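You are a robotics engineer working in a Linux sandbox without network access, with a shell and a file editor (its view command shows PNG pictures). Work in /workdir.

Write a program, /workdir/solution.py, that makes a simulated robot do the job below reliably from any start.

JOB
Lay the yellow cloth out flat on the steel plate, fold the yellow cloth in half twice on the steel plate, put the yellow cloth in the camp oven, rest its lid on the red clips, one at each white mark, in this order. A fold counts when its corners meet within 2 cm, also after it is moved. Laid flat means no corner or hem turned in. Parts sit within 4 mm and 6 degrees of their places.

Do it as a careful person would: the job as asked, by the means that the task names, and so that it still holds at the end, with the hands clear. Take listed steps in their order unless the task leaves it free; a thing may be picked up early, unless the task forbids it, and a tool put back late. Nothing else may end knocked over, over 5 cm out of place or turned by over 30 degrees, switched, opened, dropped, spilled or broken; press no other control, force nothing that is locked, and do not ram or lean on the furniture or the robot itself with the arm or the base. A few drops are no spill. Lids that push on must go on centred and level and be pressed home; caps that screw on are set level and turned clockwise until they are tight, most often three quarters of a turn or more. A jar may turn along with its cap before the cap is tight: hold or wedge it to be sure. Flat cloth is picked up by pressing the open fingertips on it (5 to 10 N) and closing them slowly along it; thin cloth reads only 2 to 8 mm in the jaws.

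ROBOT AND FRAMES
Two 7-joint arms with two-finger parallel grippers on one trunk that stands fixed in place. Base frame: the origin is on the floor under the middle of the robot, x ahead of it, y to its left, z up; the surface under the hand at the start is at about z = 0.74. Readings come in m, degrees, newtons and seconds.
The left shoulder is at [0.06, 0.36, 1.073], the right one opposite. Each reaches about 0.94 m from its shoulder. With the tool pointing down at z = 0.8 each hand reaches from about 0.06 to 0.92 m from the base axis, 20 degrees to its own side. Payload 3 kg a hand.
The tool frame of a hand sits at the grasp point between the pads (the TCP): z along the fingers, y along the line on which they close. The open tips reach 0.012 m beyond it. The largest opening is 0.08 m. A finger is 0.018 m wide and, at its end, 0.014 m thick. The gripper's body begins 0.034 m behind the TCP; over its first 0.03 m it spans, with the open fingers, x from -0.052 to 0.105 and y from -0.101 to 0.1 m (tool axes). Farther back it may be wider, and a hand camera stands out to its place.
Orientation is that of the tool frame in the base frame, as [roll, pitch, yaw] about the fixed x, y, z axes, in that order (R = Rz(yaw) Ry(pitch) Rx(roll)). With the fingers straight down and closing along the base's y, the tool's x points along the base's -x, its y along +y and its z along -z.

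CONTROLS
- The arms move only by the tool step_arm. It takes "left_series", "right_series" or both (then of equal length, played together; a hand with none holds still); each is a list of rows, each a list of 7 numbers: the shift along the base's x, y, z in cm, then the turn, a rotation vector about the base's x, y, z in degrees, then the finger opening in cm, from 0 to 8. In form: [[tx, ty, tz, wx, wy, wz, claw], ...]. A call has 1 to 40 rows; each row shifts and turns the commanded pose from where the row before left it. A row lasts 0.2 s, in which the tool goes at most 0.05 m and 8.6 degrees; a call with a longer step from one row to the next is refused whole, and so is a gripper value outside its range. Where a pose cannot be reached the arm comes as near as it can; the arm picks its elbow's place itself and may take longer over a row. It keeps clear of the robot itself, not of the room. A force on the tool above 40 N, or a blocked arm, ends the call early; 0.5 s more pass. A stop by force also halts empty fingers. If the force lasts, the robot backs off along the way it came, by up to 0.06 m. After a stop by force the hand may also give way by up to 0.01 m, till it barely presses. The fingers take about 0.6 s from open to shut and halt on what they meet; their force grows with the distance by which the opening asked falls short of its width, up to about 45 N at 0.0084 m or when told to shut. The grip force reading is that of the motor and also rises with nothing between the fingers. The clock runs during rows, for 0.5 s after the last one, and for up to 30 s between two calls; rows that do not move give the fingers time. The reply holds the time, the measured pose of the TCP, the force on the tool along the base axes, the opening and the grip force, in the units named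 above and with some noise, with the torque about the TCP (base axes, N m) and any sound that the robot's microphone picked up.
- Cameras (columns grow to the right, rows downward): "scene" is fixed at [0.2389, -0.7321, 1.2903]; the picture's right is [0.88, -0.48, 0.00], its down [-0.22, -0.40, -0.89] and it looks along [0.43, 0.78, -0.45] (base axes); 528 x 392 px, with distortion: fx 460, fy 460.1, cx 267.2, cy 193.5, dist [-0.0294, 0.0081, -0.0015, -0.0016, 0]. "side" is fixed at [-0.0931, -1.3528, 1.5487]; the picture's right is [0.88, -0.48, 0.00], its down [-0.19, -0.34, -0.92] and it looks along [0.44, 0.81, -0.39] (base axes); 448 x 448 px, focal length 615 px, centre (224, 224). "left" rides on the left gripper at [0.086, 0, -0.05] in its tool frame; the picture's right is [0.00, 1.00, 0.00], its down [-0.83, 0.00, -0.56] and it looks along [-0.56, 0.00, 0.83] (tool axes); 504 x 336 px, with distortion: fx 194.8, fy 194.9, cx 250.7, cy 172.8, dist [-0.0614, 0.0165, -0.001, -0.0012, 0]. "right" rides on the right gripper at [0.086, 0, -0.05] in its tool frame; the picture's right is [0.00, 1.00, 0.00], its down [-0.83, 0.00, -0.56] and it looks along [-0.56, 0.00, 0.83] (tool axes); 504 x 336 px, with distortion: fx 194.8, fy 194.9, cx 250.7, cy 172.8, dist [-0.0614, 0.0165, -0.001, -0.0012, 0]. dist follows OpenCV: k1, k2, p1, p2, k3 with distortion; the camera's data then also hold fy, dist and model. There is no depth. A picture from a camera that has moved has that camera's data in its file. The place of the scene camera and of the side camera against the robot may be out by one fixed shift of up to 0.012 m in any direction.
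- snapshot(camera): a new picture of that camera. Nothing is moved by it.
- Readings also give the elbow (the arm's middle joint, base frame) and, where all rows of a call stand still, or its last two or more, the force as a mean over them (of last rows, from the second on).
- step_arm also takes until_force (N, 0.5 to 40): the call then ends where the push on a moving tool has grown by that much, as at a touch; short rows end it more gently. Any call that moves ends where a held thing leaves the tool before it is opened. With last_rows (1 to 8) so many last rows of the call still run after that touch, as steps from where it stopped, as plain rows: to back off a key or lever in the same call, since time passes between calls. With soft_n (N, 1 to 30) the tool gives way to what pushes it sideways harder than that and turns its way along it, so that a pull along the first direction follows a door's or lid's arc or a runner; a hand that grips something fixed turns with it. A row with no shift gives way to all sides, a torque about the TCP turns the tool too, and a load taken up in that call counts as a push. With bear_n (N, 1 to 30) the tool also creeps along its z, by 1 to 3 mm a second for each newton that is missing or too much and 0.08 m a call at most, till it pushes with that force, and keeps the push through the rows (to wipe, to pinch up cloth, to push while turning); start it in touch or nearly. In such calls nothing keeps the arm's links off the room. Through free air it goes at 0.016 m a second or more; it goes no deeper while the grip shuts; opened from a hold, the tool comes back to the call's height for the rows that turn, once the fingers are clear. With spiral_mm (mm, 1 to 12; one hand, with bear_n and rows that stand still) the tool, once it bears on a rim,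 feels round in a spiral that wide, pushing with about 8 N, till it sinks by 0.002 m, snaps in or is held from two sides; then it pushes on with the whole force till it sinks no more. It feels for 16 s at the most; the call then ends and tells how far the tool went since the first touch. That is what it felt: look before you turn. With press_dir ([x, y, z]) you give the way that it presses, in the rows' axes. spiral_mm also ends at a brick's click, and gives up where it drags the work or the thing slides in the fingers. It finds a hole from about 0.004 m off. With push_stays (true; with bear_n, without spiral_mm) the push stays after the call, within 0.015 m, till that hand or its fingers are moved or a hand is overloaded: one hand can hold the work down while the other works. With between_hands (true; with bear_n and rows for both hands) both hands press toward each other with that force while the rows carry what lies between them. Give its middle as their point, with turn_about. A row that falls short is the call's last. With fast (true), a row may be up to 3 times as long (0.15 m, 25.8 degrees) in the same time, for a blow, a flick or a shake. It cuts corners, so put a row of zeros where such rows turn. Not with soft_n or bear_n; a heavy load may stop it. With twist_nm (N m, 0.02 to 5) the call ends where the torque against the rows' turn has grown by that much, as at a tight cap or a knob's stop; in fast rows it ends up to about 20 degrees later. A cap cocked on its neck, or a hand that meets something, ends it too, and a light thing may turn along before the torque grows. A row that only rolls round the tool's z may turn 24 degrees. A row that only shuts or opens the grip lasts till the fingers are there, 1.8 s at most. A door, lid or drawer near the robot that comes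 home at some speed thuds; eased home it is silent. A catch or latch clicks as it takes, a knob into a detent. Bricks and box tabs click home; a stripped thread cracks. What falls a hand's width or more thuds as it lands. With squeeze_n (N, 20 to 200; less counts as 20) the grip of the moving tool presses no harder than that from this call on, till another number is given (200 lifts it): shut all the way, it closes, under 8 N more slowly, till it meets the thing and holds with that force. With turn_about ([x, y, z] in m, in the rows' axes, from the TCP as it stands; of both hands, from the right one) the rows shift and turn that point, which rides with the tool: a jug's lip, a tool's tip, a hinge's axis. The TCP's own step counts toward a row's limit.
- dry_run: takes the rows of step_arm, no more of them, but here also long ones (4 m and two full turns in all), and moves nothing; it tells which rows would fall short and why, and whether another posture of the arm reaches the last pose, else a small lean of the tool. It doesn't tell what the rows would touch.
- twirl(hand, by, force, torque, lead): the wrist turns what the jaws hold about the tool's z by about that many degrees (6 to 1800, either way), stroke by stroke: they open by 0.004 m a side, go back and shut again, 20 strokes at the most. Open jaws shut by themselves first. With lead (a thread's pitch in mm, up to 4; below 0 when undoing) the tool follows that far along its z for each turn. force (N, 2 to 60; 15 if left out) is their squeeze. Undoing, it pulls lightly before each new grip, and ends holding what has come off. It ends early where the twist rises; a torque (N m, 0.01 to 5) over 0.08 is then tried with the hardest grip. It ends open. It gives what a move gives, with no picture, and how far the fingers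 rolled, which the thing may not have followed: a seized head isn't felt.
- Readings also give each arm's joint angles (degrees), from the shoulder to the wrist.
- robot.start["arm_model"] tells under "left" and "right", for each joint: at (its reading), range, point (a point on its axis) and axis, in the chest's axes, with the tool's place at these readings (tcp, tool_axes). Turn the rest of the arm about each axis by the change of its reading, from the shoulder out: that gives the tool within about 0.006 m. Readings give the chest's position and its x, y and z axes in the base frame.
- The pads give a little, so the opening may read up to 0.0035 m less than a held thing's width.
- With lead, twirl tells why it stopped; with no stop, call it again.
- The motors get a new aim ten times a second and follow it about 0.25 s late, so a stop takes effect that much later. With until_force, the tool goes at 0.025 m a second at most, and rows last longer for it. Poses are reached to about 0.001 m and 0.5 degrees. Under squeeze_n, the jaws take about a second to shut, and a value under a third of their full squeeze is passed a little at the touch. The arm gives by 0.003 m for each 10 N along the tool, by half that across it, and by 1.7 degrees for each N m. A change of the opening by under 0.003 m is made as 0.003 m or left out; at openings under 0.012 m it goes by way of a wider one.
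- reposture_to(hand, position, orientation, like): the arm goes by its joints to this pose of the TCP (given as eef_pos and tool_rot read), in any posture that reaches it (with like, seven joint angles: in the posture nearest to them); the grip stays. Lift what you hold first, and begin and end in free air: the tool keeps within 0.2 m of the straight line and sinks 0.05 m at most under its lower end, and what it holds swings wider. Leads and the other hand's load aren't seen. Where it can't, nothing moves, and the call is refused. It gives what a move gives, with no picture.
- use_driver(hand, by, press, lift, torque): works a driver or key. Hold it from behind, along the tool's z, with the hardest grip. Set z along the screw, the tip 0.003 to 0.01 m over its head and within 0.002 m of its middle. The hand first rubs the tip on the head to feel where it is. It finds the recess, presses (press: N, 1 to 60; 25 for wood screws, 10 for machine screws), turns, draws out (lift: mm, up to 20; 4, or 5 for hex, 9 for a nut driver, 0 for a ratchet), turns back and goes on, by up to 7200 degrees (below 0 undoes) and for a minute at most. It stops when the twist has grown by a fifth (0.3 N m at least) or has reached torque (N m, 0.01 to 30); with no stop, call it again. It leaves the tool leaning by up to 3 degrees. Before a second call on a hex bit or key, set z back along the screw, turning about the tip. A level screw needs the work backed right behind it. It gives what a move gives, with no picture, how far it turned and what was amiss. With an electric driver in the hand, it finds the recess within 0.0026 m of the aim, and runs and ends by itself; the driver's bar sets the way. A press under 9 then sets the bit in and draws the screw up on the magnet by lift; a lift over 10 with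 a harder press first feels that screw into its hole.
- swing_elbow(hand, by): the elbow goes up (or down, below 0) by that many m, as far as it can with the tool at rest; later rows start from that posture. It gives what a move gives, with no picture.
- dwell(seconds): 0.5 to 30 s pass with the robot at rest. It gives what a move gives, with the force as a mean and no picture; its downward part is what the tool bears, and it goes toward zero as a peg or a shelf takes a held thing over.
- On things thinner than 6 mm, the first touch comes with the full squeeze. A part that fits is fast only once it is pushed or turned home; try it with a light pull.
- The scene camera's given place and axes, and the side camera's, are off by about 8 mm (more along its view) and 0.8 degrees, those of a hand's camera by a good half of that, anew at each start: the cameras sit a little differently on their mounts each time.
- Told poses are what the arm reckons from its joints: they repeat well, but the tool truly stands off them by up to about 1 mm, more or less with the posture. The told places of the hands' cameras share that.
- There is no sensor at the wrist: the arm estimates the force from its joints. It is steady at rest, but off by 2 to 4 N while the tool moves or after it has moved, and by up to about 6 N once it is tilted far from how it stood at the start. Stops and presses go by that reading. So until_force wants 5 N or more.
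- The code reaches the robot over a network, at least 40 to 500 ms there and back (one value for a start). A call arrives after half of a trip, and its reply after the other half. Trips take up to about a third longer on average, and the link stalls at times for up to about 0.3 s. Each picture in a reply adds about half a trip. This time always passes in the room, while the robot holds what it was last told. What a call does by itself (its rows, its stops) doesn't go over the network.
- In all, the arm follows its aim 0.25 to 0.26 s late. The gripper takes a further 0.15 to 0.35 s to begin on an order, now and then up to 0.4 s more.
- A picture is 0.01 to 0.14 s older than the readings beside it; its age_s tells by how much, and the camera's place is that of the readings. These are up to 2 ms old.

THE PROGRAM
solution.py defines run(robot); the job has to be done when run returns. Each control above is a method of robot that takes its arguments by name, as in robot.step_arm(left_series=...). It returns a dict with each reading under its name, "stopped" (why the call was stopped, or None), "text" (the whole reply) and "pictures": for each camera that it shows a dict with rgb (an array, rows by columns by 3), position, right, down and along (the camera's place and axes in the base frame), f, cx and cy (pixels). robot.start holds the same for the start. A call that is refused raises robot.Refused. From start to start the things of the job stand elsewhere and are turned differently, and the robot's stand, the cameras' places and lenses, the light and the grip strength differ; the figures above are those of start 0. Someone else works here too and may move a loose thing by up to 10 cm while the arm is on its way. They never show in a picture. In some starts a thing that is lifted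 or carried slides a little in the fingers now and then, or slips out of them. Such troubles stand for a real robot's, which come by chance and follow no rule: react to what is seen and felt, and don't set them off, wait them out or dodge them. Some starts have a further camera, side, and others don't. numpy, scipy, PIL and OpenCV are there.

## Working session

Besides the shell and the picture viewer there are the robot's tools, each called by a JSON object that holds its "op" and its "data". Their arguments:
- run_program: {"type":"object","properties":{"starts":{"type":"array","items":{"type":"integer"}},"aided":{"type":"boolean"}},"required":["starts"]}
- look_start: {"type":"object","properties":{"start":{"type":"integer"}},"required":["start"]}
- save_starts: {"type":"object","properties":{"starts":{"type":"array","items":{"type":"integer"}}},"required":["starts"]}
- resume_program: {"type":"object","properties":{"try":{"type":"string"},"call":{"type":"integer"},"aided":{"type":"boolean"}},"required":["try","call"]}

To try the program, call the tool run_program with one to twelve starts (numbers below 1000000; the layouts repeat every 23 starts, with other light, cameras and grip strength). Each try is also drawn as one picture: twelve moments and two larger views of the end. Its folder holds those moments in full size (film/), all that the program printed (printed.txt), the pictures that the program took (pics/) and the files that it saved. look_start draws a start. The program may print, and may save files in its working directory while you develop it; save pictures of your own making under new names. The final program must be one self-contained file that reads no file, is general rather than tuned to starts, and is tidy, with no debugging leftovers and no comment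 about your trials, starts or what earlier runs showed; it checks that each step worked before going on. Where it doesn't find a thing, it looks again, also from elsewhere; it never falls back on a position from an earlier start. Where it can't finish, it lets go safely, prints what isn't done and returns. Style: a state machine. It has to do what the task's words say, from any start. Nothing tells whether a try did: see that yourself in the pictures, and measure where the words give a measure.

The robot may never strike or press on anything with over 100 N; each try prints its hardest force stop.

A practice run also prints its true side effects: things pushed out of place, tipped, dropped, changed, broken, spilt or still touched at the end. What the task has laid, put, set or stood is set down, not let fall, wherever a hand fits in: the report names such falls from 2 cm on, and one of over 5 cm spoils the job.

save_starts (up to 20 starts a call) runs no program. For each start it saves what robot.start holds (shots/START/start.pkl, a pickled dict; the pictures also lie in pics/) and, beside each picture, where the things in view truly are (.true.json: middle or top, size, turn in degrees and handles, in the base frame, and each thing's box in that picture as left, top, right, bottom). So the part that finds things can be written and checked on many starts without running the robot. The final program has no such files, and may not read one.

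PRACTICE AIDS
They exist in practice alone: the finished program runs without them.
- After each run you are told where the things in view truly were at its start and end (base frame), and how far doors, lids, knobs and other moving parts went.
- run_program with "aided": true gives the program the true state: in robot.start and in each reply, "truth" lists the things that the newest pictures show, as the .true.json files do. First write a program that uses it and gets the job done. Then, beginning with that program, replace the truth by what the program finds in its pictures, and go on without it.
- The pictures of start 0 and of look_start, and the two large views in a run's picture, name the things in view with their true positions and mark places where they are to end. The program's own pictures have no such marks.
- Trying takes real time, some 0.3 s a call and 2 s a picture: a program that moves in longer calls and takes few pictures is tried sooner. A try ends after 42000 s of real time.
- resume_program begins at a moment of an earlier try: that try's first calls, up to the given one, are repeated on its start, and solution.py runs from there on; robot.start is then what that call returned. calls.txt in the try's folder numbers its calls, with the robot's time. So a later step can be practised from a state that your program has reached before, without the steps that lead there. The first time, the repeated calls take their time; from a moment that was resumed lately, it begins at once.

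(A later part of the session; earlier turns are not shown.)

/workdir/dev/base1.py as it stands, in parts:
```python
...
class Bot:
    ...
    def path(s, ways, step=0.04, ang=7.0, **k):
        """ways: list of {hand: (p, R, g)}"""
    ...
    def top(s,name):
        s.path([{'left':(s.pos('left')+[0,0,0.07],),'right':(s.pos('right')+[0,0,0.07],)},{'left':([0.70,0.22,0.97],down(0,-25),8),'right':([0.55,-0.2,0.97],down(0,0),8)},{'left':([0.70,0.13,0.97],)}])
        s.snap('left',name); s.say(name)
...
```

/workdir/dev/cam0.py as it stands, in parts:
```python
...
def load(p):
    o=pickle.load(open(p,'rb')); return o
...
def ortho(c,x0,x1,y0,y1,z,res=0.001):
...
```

View /tmp/c.png

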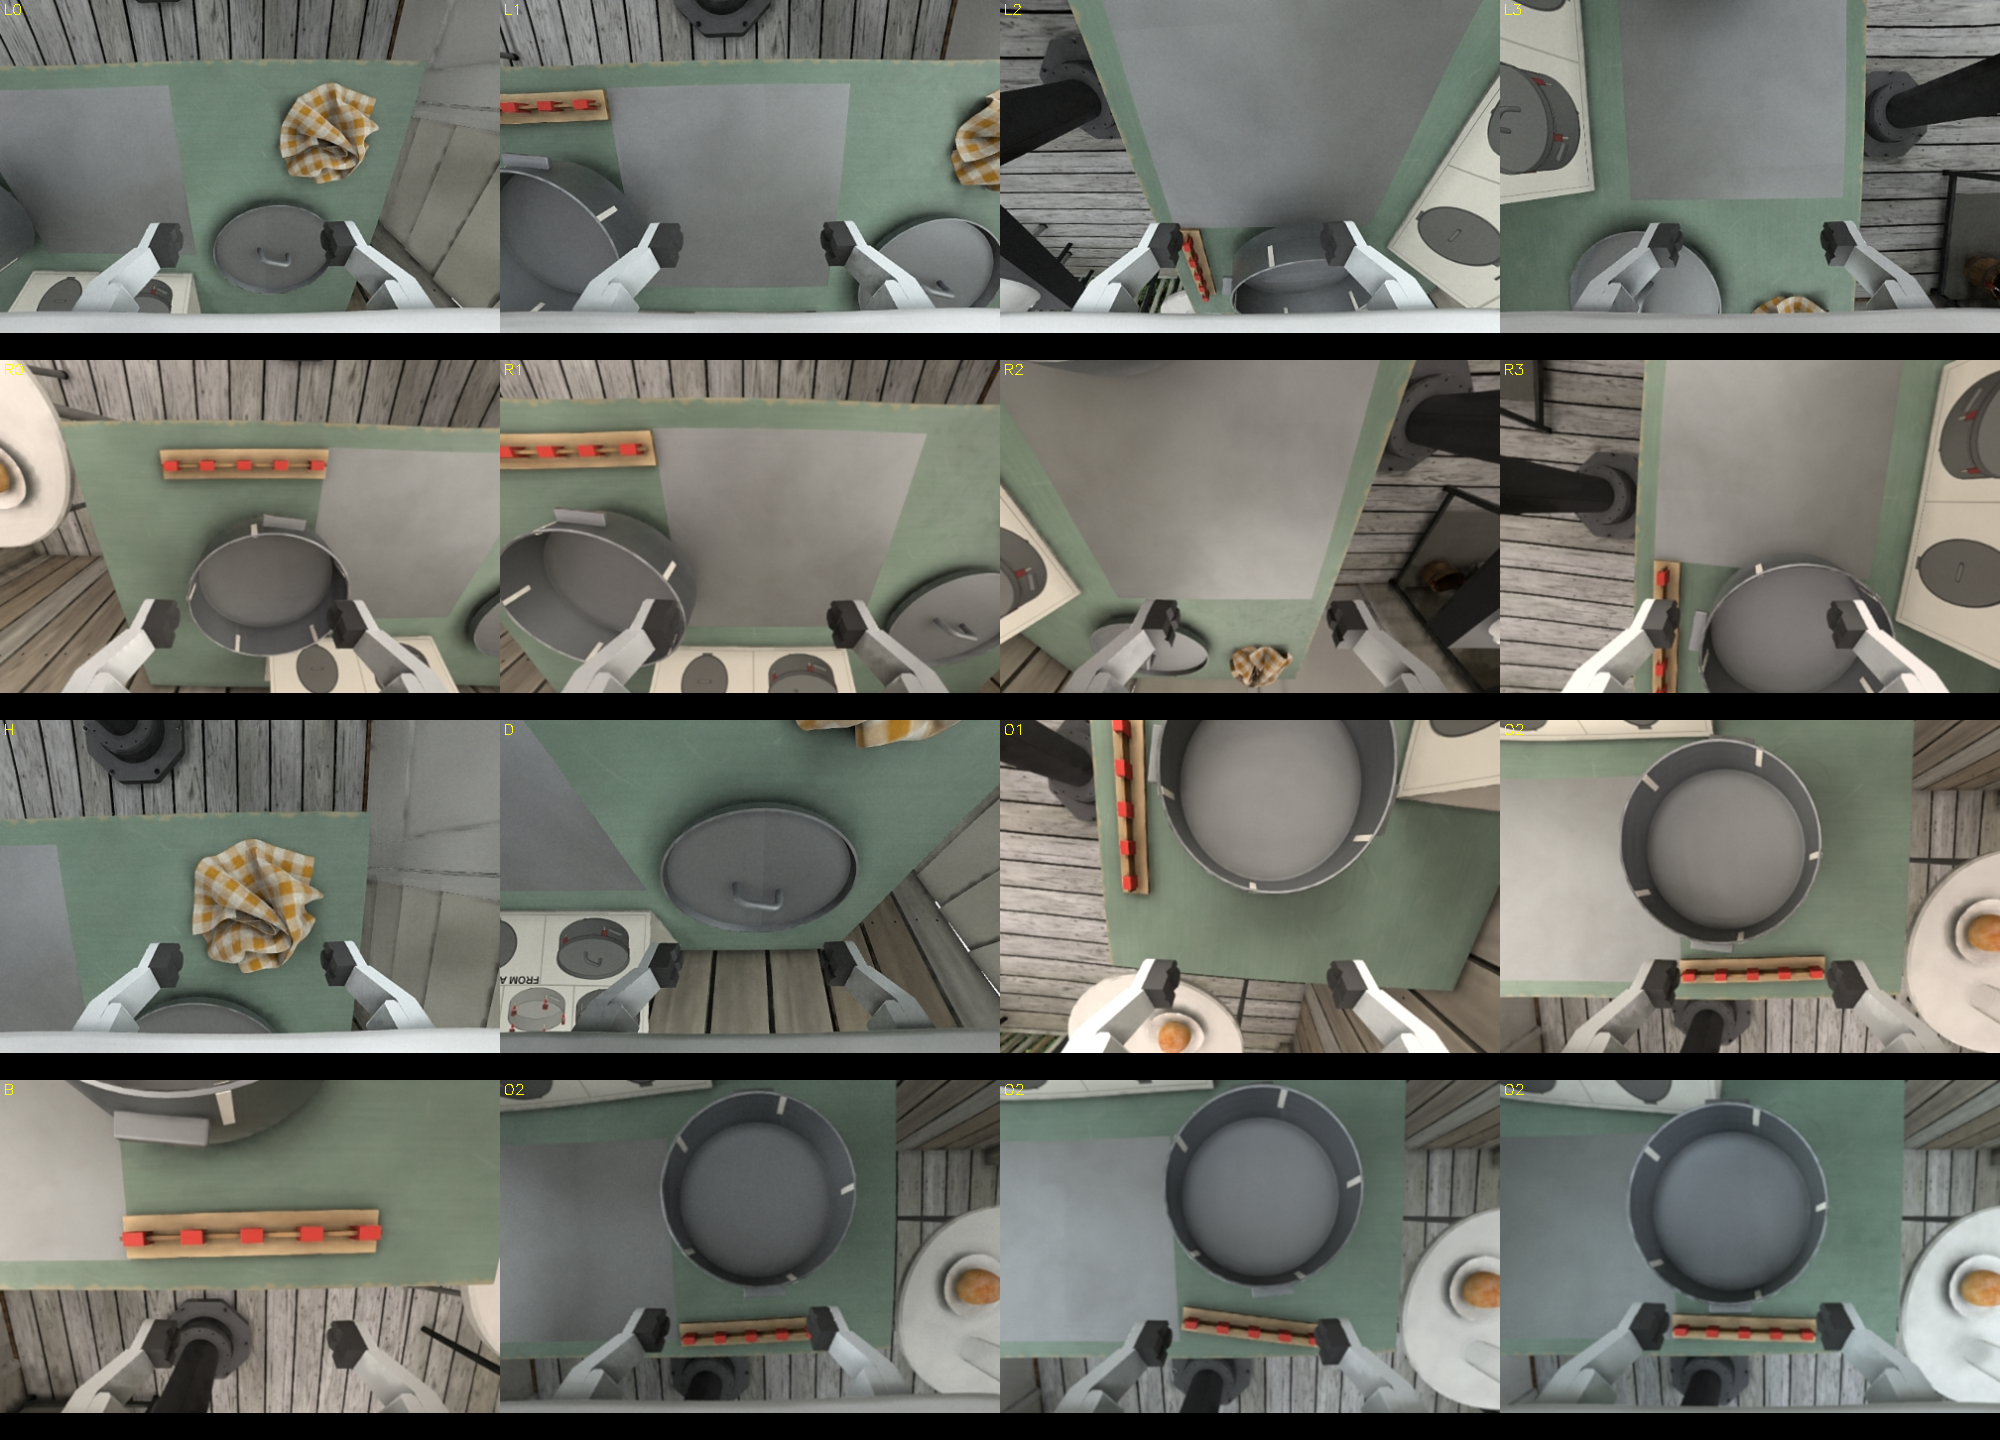

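```bash
cd /workdir; python - <<'EOF'
import sys; sys.path.insert(0,'dev')
from cam0 import *
def ch(im):
    l=np.log(im.astype('f4')+4); return np.dstack([l[...,1]-(l[...,0]+l[...,2])/2,l[...,0]-l[...,2],l.mean(2)])
for s in [0,1,2,3,5,6,7,8,9,10,11,12]:
    out=[]
    for n in ('L1','R1'):
        c=list(load(f'runs/023_start{s}/{n}.pkl')['pictures'].values())[0]
        t=np.median(ch(ortho(c,0.6,0.75,0.29,0.34,0.74)).reshape(-1,3),0); P=ch(ortho(c,0.6,0.8,0.0,0.24,0.74)).reshape(-1,3); p=np.median(P,0)
        out.append('T %.2f %.2f %.2f P %.2f %.2f %.2f sd %.3f %.3f | f%.0f cy%.0f'%(*t,*p,P[:,0].std(),P[:,1].std(),c['f'],c['cy']))
    c=list(load(f'runs/023_start{s}/H.pkl')['pictures'].values())[0]
    P=ch(ortho(c,0.62,0.73,0.48,0.59,0.76)).reshape(-1,3); t=np.median(ch(ortho(c,0.6,0.75,0.29,0.38,0.74)).reshape(-1,3),0)
    o=np.argsort(P[:,1]); n=len(o)
    print(s,*out,'cloth-T',*[np.round(P[o[int(n*a):int(n*b)]].mean(0)-t,2) for a,b in ((.02,.15),(.4,.6),(.85,.98))])
EOF
```

```text
0 T 0.13 0.03 4.90 P 0.03 0.05 4.88 sd 0.007 0.013 | f195 cy173 T 0.14 0.02 4.91 P 0.04 0.03 4.88 sd 0.007 0.010 | f195 cy173 cloth-T [-0.11  0.18  0.17] [-0.1   0.38  0.  ] [ 0.09  1.1  -0.34]
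1 T 0.12 -0.02 4.74 P 0.01 0.00 4.71 sd 0.011 0.015 | f195 cy173 T 0.12 -0.06 4.68 P 0.01 -0.04 4.62 sd 0.008 0.014 | f195 cy173 cloth-T [-0.11  0.17  0.23] [-0.1   0.37  0.08] [ 0.09  1.09 -0.27]
2 T 0.14 0.03 4.99 P 0.03 0.04 4.95 sd 0.007 0.012 | f195 cy173 T 0.12 0.04 4.95 P 0.03 0.06 4.91 sd 0.005 0.010 | f195 cy173 cloth-T [-0.11  0.17  0.28] [-0.1   0.37  0.09] [ 0.09  1.08 -0.25]
3 T 0.13 -0.04 4.92 P 0.02 -0.02 4.87 sd 0.008 0.013 | f195 cy173 T 0.11 0.08 4.93 P 0.01 0.10 4.92 sd 0.005 0.012 | f195 cy173 cloth-T [-0.11  0.16  0.27] [-0.1   0.37  0.06] [ 0.09  1.09 -0.31]
5 T 0.12 0.04 4.78 P 0.02 0.06 4.75 sd 0.005 0.010 | f195 cy173 T 0.13 -0.01 4.92 P 0.03 0.01 4.84 sd 0.010 0.015 | f195 cy173 cloth-T [-0.11  0.18  0.2 ] [-0.09  0.38  0.01] [ 0.08  1.07 -0.34]
6 T 0.14 0.01 4.63 P 0.03 0.03 4.60 sd 0.008 0.014 | f195 cy173 T 0.13 0.04 4.79 P 0.02 0.07 4.72 sd 0.006 0.010 | f195 cy173 cloth-T [-0.11  0.19  0.23] [-0.09  0.38  0.07] [ 0.07  1.04 -0.23]
7 T 0.14 0.03 4.60 P 0.02 0.07 4.68 sd 0.007 0.013 | f195 cy173 T 0.13 -0.04 4.41 P 0.03 0.00 4.40 sd 0.011 0.016 | f195 cy173 cloth-T [-0.1   0.19  0.13] [-0.09  0.38 -0.05] [ 0.08  1.05 -0.37]
8 T 0.12 -0.06 4.71 P 0.02 -0.03 4.66 sd 0.009 0.014 | f195 cy173 T 0.12 -0.07 4.93 P 0.02 -0.04 4.85 sd 0.005 0.012 | f195 cy173 cloth-T [-0.11  0.18  0.22] [-0.1   0.38  0.06] [ 0.08  1.07 -0.25]
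9 T 0.14 -0.02 4.50 P 0.02 0.00 4.71 sd 0.007 0.012 | f195 cy173 T 0.14 -0.11 4.61 P 0.03 -0.08 4.72 sd 0.006 0.010 | f195 cy173 cloth-T [-0.11  0.17  0.26] [-0.09  0.37  0.06] [ 0.09  1.08 -0.32]
10 T 0.09 0.06 4.79 P -0.02 0.08 4.81 sd 0.012 0.017 | f195 cy173 T 0.11 -0.05 4.85 P 0.01 -0.03 4.85 sd 0.011 0.014 | f195 cy173 cloth-T [-0.11  0.19  0.13] [-0.1   0.39 -0.03] [ 0.09  1.09 -0.39]
11 T 0.14 -0.04 4.42 P 0.01 -0.02 4.63 sd 0.008 0.013 | f195 cy173 T 0.13 -0.02 4.58 P 0.01 0.01 4.67 sd 0.007 0.013 | f195 cy173 cloth-T [-0.11  0.17  0.25] [-0.1   0.36  0.05] [ 0.06  1.   -0.27]
12 T 0.11 -0.04 4.88 P -0.00 -0.01 4.90 sd 0.008 0.012 | f195 cy173 T 0.10 -0.04 4.75 P 0.00 -0.01 4.67 sd 0.006 0.012 | f195 cy173 cloth-T [-0.11  0.18  0.16] [-0.09  0.38 -0.03] [ 0.09  1.1  -0.38]
```

```bash
mkdir -p /workdir/dev/src && cd /workdir/dev && cat > src/10_base.py <<'EOF'
"""Store a camp oven: spread and fold the cloth, put it in the oven, set the clips, rest the lid on them.

The job is a state machine (class Job). Everything is found in the pictures of the two hand
cameras, which are first calibrated on the edges of the steel plate. Lengths are in metres,
angles in degrees, finger openings in centimetres, all in the base frame.
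"""
from dataclasses import dataclass

import cv2
import numpy as np
from scipy import ndimage
from scipy.optimize import least_squares
from scipy.spatial.transform import Rotation

HANDS = ('left', 'right')
SIDE = {'left': 1, 'right': -1}
SURFACE_Z = 0.74                # rough height of the table, refined by the calibration
TIP = 0.012                     # fingertips beyond the TCP
UP = np.array([0.0, 0.0, 1.0])


class Trouble(Exception):
    """A step did not work out."""


# ---------------------------------------------------------------- geometry

def unit(angle):
    return np.array([np.cos(np.radians(angle)), np.sin(np.radians(angle))])


def heading(v):
    return float(np.degrees(np.arctan2(v[1], v[0])))


def wrap(angle, period=360.0):
    return (angle + period / 2) % period - period / 2


def length(v):
    return float(np.linalg.norm(v))


def at(xy, z):
    """Points in the plane, given a height."""
    xy = np.asarray(xy, float)[..., :2]
    return np.concatenate([xy, np.broadcast_to(np.asarray(z, float)[..., None], xy.shape[:-1] + (1,))], -1)


def spin(axis, angle):
    return Rotation.from_rotvec(np.asarray(axis, float) * angle, degrees=True).as_matrix()


def tipped(toward, angle):
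    """The turn that swings downward fingers toward a heading."""
    return spin(at(unit(toward - 90), 0), angle)


def tool(yaw=0.0, lean=0.0):
    """Fingers down with the camera on the side opposite to yaw; lean swings the fingers toward yaw."""
    return tipped(yaw, lean) @ spin(UP, yaw) @ np.diag([-1.0, 1.0, -1.0])


def fit_line(points):
    """Middle and direction of the line through points."""
    middle = points.mean(0)
    return middle, np.linalg.svd(points - middle, full_matrices=False)[2][0]


def crossing(a, u, b, v):
    """Where the lines a + s u and b + t v meet."""
    return a + u * np.linalg.solve(np.array([u, -v]).T, b - a)[0]


def disc(radius):
    return cv2.getStructuringElement(cv2.MORPH_ELLIPSE, (2 * radius + 1, 2 * radius + 1))


def box_corners(x, y, z):
    return np.array([[a, b, c] for a in x for b in y for c in z])


EOF
cat > src/20_view.py <<'EOF'
# ---------------------------------------------------------------- pictures

GREEN, WARM, LIGHT = range(3)


class View:
    """A hand camera's picture, as log colours against those of the table top.

    The channels are GREEN (green over red and blue), WARM (red over blue) and LIGHT. Pixels
    that show the hand itself are NaN.
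    """

    def __init__(self, picture, tcp, axes, opening, mount):
        self.told_place = np.array(picture['position'], float)
        self.told_axes = np.array([picture['right'], picture['down'], picture['along']], float).T
        self.focal = np.array([picture['f'], picture.get('fy', picture['f'])], float)
        self.centre = np.array([picture['cx'], picture['cy']], float)
        self.dist = np.array(picture.get('dist', np.zeros(5)), float)
        self.remount(mount)
        r, g, b = np.moveaxis(np.log(picture['rgb'].astype(np.float32) + 4), 2, 0)
        self.colours = np.dstack([g - (r + b) / 2, r - b, (r + g + b) / 3])
        self.colours[self._hand_mask(tcp, axes, opening)] = np.nan
        self.colours -= self._table_colour()

    def remount(self, mount):
        """Correct the told camera pose by a shift and a turn in the camera's own axes."""
        self.place = self.told_place + self.told_axes @ mount[:3]
        self.axes = self.told_axes @ Rotation.from_rotvec(mount[3:], degrees=True).as_matrix()

    def _hand_mask(self, tcp, axes, opening):
        mask = np.zeros(self.colours.shape[:2], np.uint8)
        for side in (-1, 1):
            span = side * (opening / 2 + np.array([-0.004, 0.021]))
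            finger = box_corners((-0.013, 0.013), span, (-0.036, TIP + 0.003))
            cv2.fillConvexPoly(mask, cv2.convexHull(self.project(tcp + finger @ axes.T).astype(np.int32)), 1)
        mask[int(self.project(tcp + axes @ [0.036, 0, -0.027])[1]):] = 1
        return mask > 0

    def _table_colour(self):
        smooth = cv2.blur(self.colours, (5, 5)).reshape(-1, 3)
        green = smooth[(smooth[:, GREEN] > 0.07) & (np.abs(smooth[:, WARM]) < 0.22) & (smooth[:, LIGHT] > 3.6)]
        if len(green) < 1500:
            raise Trouble('the table top is not in the picture')
        rough = np.median(green, axis=0)
        return np.median(green[np.abs(green[:, WARM] - rough[WARM]) < 0.05], axis=0)

    def project(self, points):
        q = (np.asarray(points, float) - self.place) @ self.axes
        depth = np.maximum(q[..., 2], 1e-3)
        x, y = q[..., 0] / depth, q[..., 1] / depth
        r2 = np.minimum(x * x + y * y, 4.0)
        k1, k2, p1, p2, k3 = self.dist
        gain = 1 + r2 * (k1 + r2 * (k2 + r2 * k3))
        flat = np.stack([x * gain + 2 * p1 * x * y + p2 * (r2 + 2 * x * x),
                         y * gain + 2 * p2 * x * y + p1 * (r2 + 2 * y * y)], -1)
        return np.clip(flat * self.focal + self.centre, -3000, 3000)

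    def rays(self, pixels):
        """Lines of sight in the camera's own axes."""
        flat = (np.asarray(pixels, float).reshape(-1, 1, 2) - self.centre) / self.focal
        stop = (cv2.TERM_CRITERIA_COUNT, 30, 0)
        return at(cv2.undistortPointsIter(flat, np.eye(3), self.dist, None, None, stop)[:, 0], 1.0)

    def drop(self, rays, z):
        """Where lines of sight meet the height z."""
        ways = rays @ self.axes.T
        return (self.place + ways * ((z - self.place[2]) / ways[:, 2])[:, None])[:, :2]

    def sample(self, points):
        """The colours seen at points in space."""
        pixels = self.project(points).astype(np.float32)
        grid = pixels.reshape(-1, pixels.shape[-2], 2)
        seen = cv2.remap(self.colours, grid, None, cv2.INTER_LINEAR, borderValue=(np.nan,) * 3)
        return seen.reshape(pixels.shape[:-1] + (3,))


class Plan:
    """A view redrawn as a square map of one height; rows run along y, columns along x."""

    def __init__(self, view, centre, reach, z, step):
        self.step, self.z = step, z
        self.origin = np.asarray(centre, float)[:2] - reach
        ticks = np.arange(int(2 * reach / step) + 1)
        self.xy = self.points(np.dstack(np.meshgrid(ticks, ticks)))
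        self.colours = view.sample(at(self.xy, z))

    def points(self, cells):
        return self.origin + self.step * np.asarray(cells, float)

    def read(self, layer, points):
        """The values of a layer of this map at points."""
        cells = (np.asarray(points) - self.origin) / self.step
        return ndimage.map_coordinates(layer.astype(np.float32), [cells[..., 1], cells[..., 0]], order=1)


def find_step(view, points, normals, z, reach, level):
    """Trace an edge: near each point, where level(colours) passes from below 0 to above 0 along the normal.

    Returns the places found and which of the points they belong to.
    """
    offsets = np.arange(-reach - 0.004, reach + 0.0041, 0.0005)
    levels = level(view.sample(at(points[:, None] + normals[..., None, :] * offsets[:, None], z)))
    levels = np.clip(levels, -1, 1)
    span = 8
    sums = np.cumsum(np.nan_to_num(levels), 1) / span
    after, before = sums[:, 2 * span:] - sums[:, span:-span], sums[:, span:-span] - sums[:, :-2 * span]
    best = np.argmax(after - before, 1)
    rows = np.arange(len(points))
    window = levels[rows[:, None], best[:, None] + np.arange(1, 2 * span + 1)]
    good = (window[:, :3].mean(1) < -0.5) & (window[:, -3:].mean(1) > 0.5) & np.isfinite(window).all(1)
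    low, high = window[:, :3].mean(1, keepdims=True), window[:, -3:].mean(1, keepdims=True)
    share = ((window - low) / np.maximum(high - low, 1e-3)).mean(1)
    shift = offsets[best] + 0.00025 + 0.008 * (1 - share)
    return (points + normals * shift[:, None])[good], good


EOF
cat > src/30_plate.py <<'EOF'
# ---------------------------------------------------------------- the plate and the cameras' mounts

def greenness(colours):
    """About 1 on the table top, about -1 on bare steel, NaN on anything coloured."""
    level = 1 + colours[..., GREEN] / 0.052
    return np.where(np.abs(colours[..., WARM]) < 0.12, level, np.nan)


@dataclass
class Plate:
    """The steel plate; its own axes u and v run away from the robot and to the left."""
    centre: np.ndarray
    yaw: float
    half: np.ndarray
    z: float
    brink: float                # u of the table's near edge

    def point(self, u, v):
        return self.centre + u * unit(self.yaw) + v * unit(self.yaw + 90)

    def local(self, xy):
        return (np.asarray(xy)[..., :2] - self.centre) @ np.array([unit(self.yaw), unit(self.yaw + 90)]).T

    def sides(self):
        """Outward normal, distance from the middle and half length of each side."""
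        return [(unit(self.yaw + 90 * k), self.half[k % 2], self.half[1 - k % 2]) for k in range(4)]


def find_plate(views):
    """The grey rectangle in the green top, from the straight colour steps in all the views."""
    middle, step, bins = np.array([0.75, 0.0]), 0.004, 400
    places, slopes = [], []
    for view in views:
        plan = Plan(view, middle, 0.55, SURFACE_Z, step)
        level = cv2.GaussianBlur(np.clip(greenness(plan.colours), -1, 1), (3, 3), 0)
        slope = np.nan_to_num(np.dstack(np.gradient(level)[::-1]))
        steep = np.linalg.norm(slope, axis=2) > 0.25
        places.append(plan.xy[steep] - middle)
        slopes.append(slope[steep])
    places, slopes = np.vstack(places), np.vstack(slopes)
    ticks = (np.arange(bins) - bins / 2 + 0.5) * step
    widths = ticks[None, :] - ticks[:, None]

    def profile(angle):
        rise = slopes @ unit(angle)
        square = np.abs(rise) > 0.95 * np.linalg.norm(slopes, axis=1)
        cells = (places @ unit(angle) / step + bins / 2).astype(int)
        return ndimage.gaussian_filter1d(np.bincount(cells[square], rise[square], bins), 1.0)

    def span(angle):
        rise = profile(angle)
        score = np.sqrt(np.outer(np.maximum(-rise, 0), np.maximum(rise, 0))) * ((widths > 0.29) & (widths < 0.5))
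        low, high = np.unravel_index(np.argmax(score), score.shape)
        return score[low, high], ticks[low], ticks[high]

    yaw = max(np.arange(-30.0, 30.1), key=lambda a: span(a)[0] + span(a + 90)[0])
    (deep, near, far), (wide, right, left) = span(yaw), span(yaw + 90)
    if min(deep, wide) < 8:
        raise Trouble('the steel plate is not in sight')
    brink = ticks[np.argmax(profile(yaw) * (ticks < near))]
    centre = middle + unit(yaw) * (near + far) / 2 + unit(yaw + 90) * (right + left) / 2
    return Plate(centre, yaw, np.array([far - near, left - right]) / 2, SURFACE_Z, brink - (near + far) / 2)


def calibrate(views, plate):
    """Fit both cameras' mounts and the plate so that all views agree on the plate's edges."""
    def unpack(x):
        mounts = {'left': x[0:6], 'right': x[6:12]}
        for hand in HANDS:
            for view in views[hand]:
                view.remount(mounts[hand])
        return mounts, Plate(x[12:14], x[14], x[15:17], x[17], plate.brink)

    def misfit(x):
        sides = unpack(x)[1].sides()
        parts = [x[:12] / np.tile([0.005] * 3 + [0.5] * 3, 2), [(x[17] - SURFACE_Z) / 0.004]]
        for view, k, rays in traces:
            gaps = (view.drop(rays, x[17]) - x[12:14]) @ sides[k][0] - sides[k][1]
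            parts.append(gaps / 0.002)
        return np.concatenate(parts)

    x = np.r_[np.zeros(12), plate.centre, plate.yaw, plate.half, plate.z]
    for reach in (0.02, 0.004):
        guess, traces = unpack(x)[1], []
        for view in views['left'] + views['right']:
            for k, (normal, distance, half) in enumerate(guess.sides()):
                along = np.linspace(-0.92, 0.92, 30)[:, None] * half * np.array([-normal[1], normal[0]])
                found, _ = find_step(view, guess.centre + normal * distance + along, normal, guess.z, reach, greenness)
                if len(found) >= 5:
                    traces.append((view, k, view.rays(view.project(at(found, guess.z)))))
        if len(traces) < 12:
            raise Trouble('too few edges of the steel plate are in sight')
        x = least_squares(misfit, x, loss='soft_l1', f_scale=0.5, x_scale='jac').x
    if np.median(np.abs(misfit(x)[13:])) > 0.5:
        raise Trouble('the views of the steel plate disagree')
    return unpack(x)


EOF
cat > lib.py <<'EOF'
import glob, pickle, json, sys
exec(''.join(open(f).read() for f in sorted(glob.glob('/workdir/dev/src/*.py'))))
def oldview(path, mount=np.zeros(6)):
    o=pickle.load(open(path,'rb')); h,c=list(o['pictures'].items())[0]; s=o['state']
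    v=View(c,np.array(s[h+'_eef_pos']),Rotation.from_euler('xyz',s[h+'_tool_rot'],degrees=True).as_matrix(),s[h+'_grip_width'],mount)
    v.rgb=c['rgb']; v.truth=o.get('truth',[]); v.hand=h; v.tcp=np.array(s[h+'_eef_pos']); v.R=Rotation.from_euler('xyz',s[h+'_tool_rot'],degrees=True).as_matrix(); return v
def rgbplan(v,plan):
    px=v.project(at(plan.xy,plan.z)).astype('f4'); return cv2.remap(v.rgb[:,:,::-1],px,None,cv2.INTER_CUBIC)
def tile(ims,cols,path='/tmp/c.png'):
    h=max(i.shape[0] for i in ims); w=max(i.shape[1] for i in ims); out=[]
    for i in ims:
        o=np.zeros((h,w,3),np.uint8); o[:i.shape[0],:i.shape[1]]=i; out.append(o)
    while len(out)%cols: out.append(out[0]*0)
    cv2.imwrite(path,np.vstack([np.hstack(out[i:i+cols]) for i in range(0,len(out),cols)]))
EOF
cat > t_cal.py <<'EOF'
from lib import *
import time
np.set_printoptions(precision=2,suppress=True,linewidth=200)
M={}; ims=[]
for s in [0,1,2,3,5,6,7,8,9,10,11,12]:
    V={h:[oldview(f'../runs/023_start{s}/{h[0].upper()}{i}.pkl') for i in range(4)] for h in HANDS}
    t=time.time(); p=find_plate(V['left']+V['right']); m,q=calibrate(V,p); M[s]=m
    v=oldview(f'../runs/023_start{s}/B.pkl',m['right']); T=np.array([t['centre'] for t in v.truth if t['name']=='rim clip']); 
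    red=(v.colours[...,GREEN]<-0.4); n,lab,st,cen=cv2.connectedComponentsWithStats(red.astype('u1')); cen=cen[1:][st[1:,4]>40]
    P=v.drop(v.rays(cen),0.766); e=[P[np.argmin(np.linalg.norm(P-t[:2],axis=1))]-t[:2] for t in T]
    print(s,'%.1fs'%(time.time()-t),q.centre*1000,'%.2f'%q.yaw,q.half*1000,'%.1f %.3f'%(q.z*1000,q.brink+q.centre[0]),'L',m['left']*[1e3,1e3,1e3,1,1,1],'R',m['right']*[1e3,1e3,1e3,1,1,1],'clip',np.mean(e,0)*1000)
    for h,k in (('left',1),('right',2)):
        v=V[h][k]; v.remount(m[h]); row=[]
        for sg in (-1,1):
            g=np.dstack(np.meshgrid(sg*0.047+np.arange(-20,20,.25)/1000,np.arange(20,-20,-.25)/1000)); P=v.tcp+np.dstack([g[...,0]*0+0.009,g[...,0],g[...,1]])@v.R.T
            im=cv2.remap(v.rgb[:,:,::-1],v.project(P).astype('f4'),None,cv2.INTER_CUBIC); cv2.line(im,(0,32),(160,32),(0,0,255)); x=80-sg*28; cv2.line(im,(x,0),(x,160),(0,0,255)); row.append(im)
        ims.append(np.hstack(row))
pickle.dump(M,open('m023.pkl','wb')); tile(ims,6)
EOF
python t_cal.py
```

```text
0 0.4s [764.39  84.18] -0.13 [185.54 185.48] 739.7 0.542 L [-0.89 -3.46  2.8   0.12  0.29 -0.22] R [ 2.04 -1.09  0.66 -0.06 -0.51 -0.06] clip [ 0.65 -0.65]
1 0.3s [765.29  84.96] 0.03 [185.37 185.25] 740.5 0.541 L [ 1.99 -2.5   2.22 -0.3  -0.29 -0.18] R [-2.32 -2.22  2.98  0.2   0.5   0.28] clip [ 2.16 -0.15]
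2 0.3s [763.64  86.9 ] -0.04 [184.43 184.69] 742.5 0.550 L [ 3.93 -5.99 -7.39  0.01  0.44  0.08] R [-3.46 -1.01 -5.4  -0.23 -0.18 -0.3 ] clip [-0.58  1.68]
3 0.3s [764.25  84.95] -0.11 [185.61 185.75] 737.6 0.546 L [-0.64  2.45 -6.91  0.09 -0.23  0.7 ] R [-3.26 -5.62  1.32 -0.25  0.25 -0.41] clip [ 0.38 -1.19]
5 0.3s [764.46  85.15] -0.06 [185.17 185.21] 740.6 0.544 L [-2.38  0.41 -2.21  0.07  0.07  0.26] R [ 1.47  1.1  13.87 -0.19  0.28  0.14] clip [ 1.36 -1.51]
6 0.3s [764.21  84.79] -0.15 [185.44 185.51] 739.4 0.542 L [ 0.35 -1.78  2.04 -0.01 -0.11  0.28] R [-3.36 -4.47  4.14 -0.06  0.1  -0.24] clip [0.03 0.02]
7 0.3s [765.02  84.35] -0.16 [184.75 185.1 ] 742.3 0.543 L [ 3.08  1.25  8.43 -0.05  0.06 -0.19] R [  5.1    2.01 -11.23   0.15   0.68   0.53] clip [-0.7   0.24]
8 0.3s [764.5   84.61] -0.13 [185.04 185.06] 740.8 0.545 L [-6.59  4.15 -0.96 -0.06  0.03 -0.14] R [ 3.25 -4.79 -4.11 -0.31  0.33  0.38] clip [-0.51  0.44]
9 0.3s [764.64  85.32] -0.15 [185.24 185.81] 740.5 0.547 L [-0.88 -0.06  4.1  -0.55  0.32 -0.06] R [ 2.69  6.31 -1.47 -0.11  0.32  0.04] clip [-1.93  0.92]
10 0.3s [765.02  85.48] -0.07 [184.89 184.99] 741.0 0.547 L [-2.11 -7.05 -4.95 -0.31  0.46  0.  ] R [ 5.85 -1.74  8.65  0.19 -0.05  0.15] clip [ 1.53 -0.97]
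11 0.3s [764.18  85.08] 0.02 [185.37 185.57] 741.3 0.548 L [ 2.95 -1.6  -7.17  0.02  0.23  0.02] R [-1.67  6.47 -1.77  0.18  0.11  0.04] clip [-0.47  0.14]
12 0.3s [764.79  84.13] 0.01 [185.34 185.18] 740.0 0.547 L [-5.25 -5.09 -5.36 -0.1   0.33  0.04] R [-1.02  1.76  7.33  0.03  0.17 -0.14] clip [ 1.25 -0.87]
```

View /tmp/c.png

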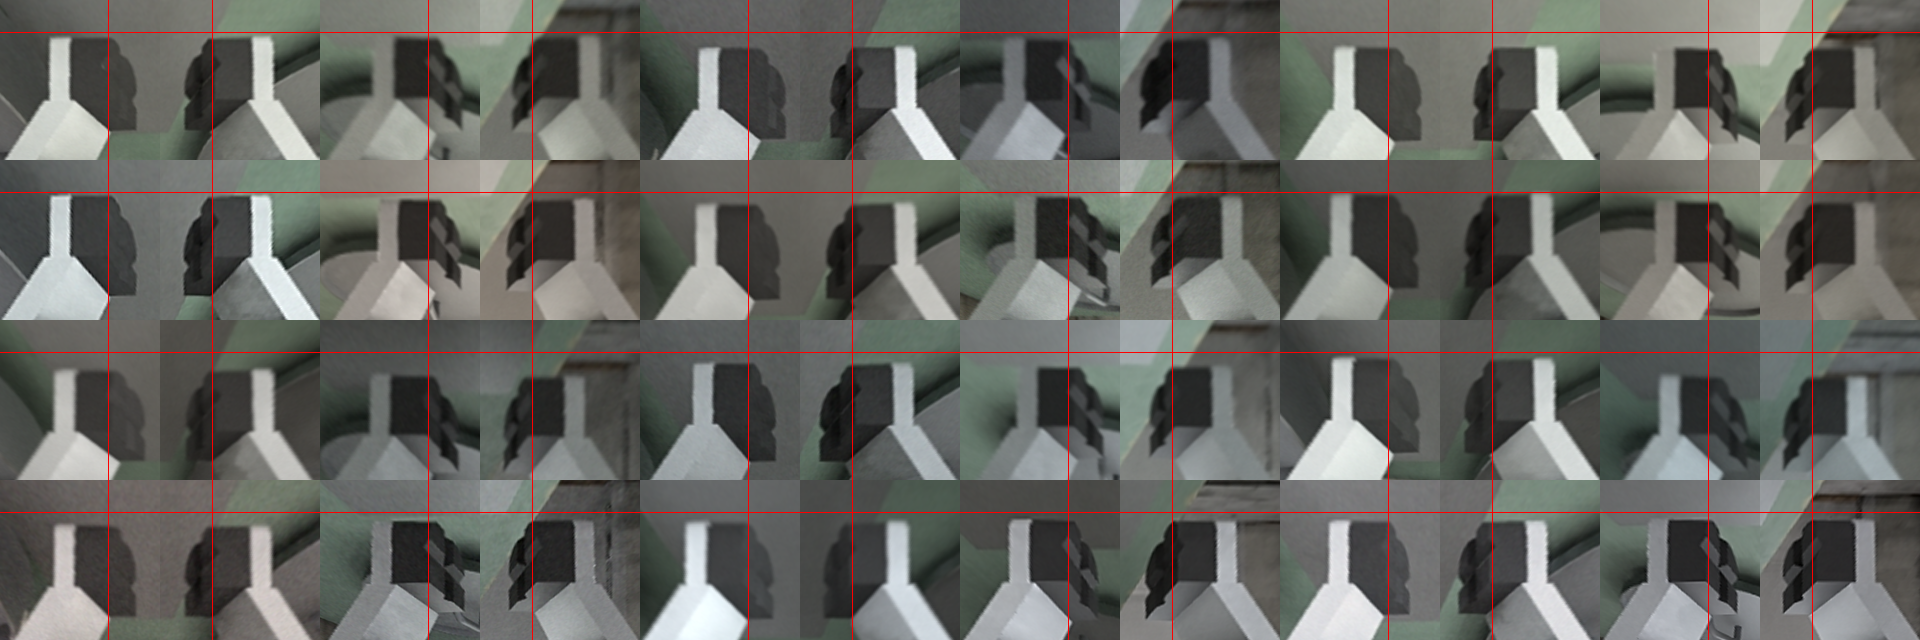

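```bash
cd /workdir; ls; ls dev dev/src runs | head -120; cat dev/src/10_base.py
```

```text
dev
pics
runs
shots
solution.py
start0
dev:
base0.py
base1.py
cam0.py
exp1.py
exp10.py
exp11.py
exp2.py
exp3.py
exp4.py
exp5.py
exp6.py
exp7.py
exp8.py
exp9.py
lib.py
m023.pkl
mont.py
src
t_cal.py
top.py

dev/src:
10_base.py
20_view.py
30_plate.py

runs:
003_start0
004_start0
005_start0
006_start0
007_start0
008_start0
009_start0
010_start0
011_start0
012_start0
013_start0
014_start0
015_start0
016_start0
017_start0
018_start0
019_start0
020_start0
021_start0
022_start1
022_start2
022_start3
022_start4
023_start0
023_start1
023_start10
023_start11
023_start12
023_start2
023_start3
023_start5
023_start6
023_start7
023_start8
023_start9
"""Store a camp oven: spread and fold the cloth, put it in the oven, set the clips, rest the lid on them.

The job is a state machine (class Job). Everything is found in the pictures of the two hand
cameras, which are first calibrated on the edges of the steel plate. Lengths are in metres,
angles in degrees, finger openings in centimetres, all in the base frame.
"""
from dataclasses import dataclass

import cv2
import numpy as np
from scipy import ndimage
from scipy.optimize import least_squares
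from scipy.spatial.transform import Rotation

HANDS = ('left', 'right')
SIDE = {'left': 1, 'right': -1}
SURFACE_Z = 0.74                # rough height of the table, refined by the calibration
TIP = 0.012                     # fingertips beyond the TCP
UP = np.array([0.0, 0.0, 1.0])


class Trouble(Exception):
    """A step did not work out."""


# ---------------------------------------------------------------- geometry

def unit(angle):
    return np.array([np.cos(np.radians(angle)), np.sin(np.radians(angle))])


def heading(v):
    return float(np.degrees(np.arctan2(v[1], v[0])))


def wrap(angle, period=360.0):
    return (angle + period / 2) % period - period / 2


def length(v):
    return float(np.linalg.norm(v))


def at(xy, z):
    """Points in the plane, given a height."""
    xy = np.asarray(xy, float)[..., :2]
    return np.concatenate([xy, np.broadcast_to(np.asarray(z, float)[..., None], xy.shape[:-1] + (1,))], -1)


def spin(axis, angle):
    return Rotation.from_rotvec(np.asarray(axis, float) * angle, degrees=True).as_matrix()


def tipped(toward, angle):
    """The turn that swings downward fingers toward a heading."""
    return spin(at(unit(toward - 90), 0), angle)


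def tool(yaw=0.0, lean=0.0):
    """Fingers down with the camera on the side opposite to yaw; lean swings the fingers toward yaw."""
    return tipped(yaw, lean) @ spin(UP, yaw) @ np.diag([-1.0, 1.0, -1.0])


def fit_line(points):
    """Middle and direction of the line through points."""
    middle = points.mean(0)
    return middle, np.linalg.svd(points - middle, full_matrices=False)[2][0]


def crossing(a, u, b, v):
    """Where the lines a + s u and b + t v meet."""
    return a + u * np.linalg.solve(np.array([u, -v]).T, b - a)[0]


def disc(radius):
    return cv2.getStructuringElement(cv2.MORPH_ELLIPSE, (2 * radius + 1, 2 * radius + 1))


def box_corners(x, y, z):
    return np.array([[a, b, c] for a in x for b in y for c in z])
```

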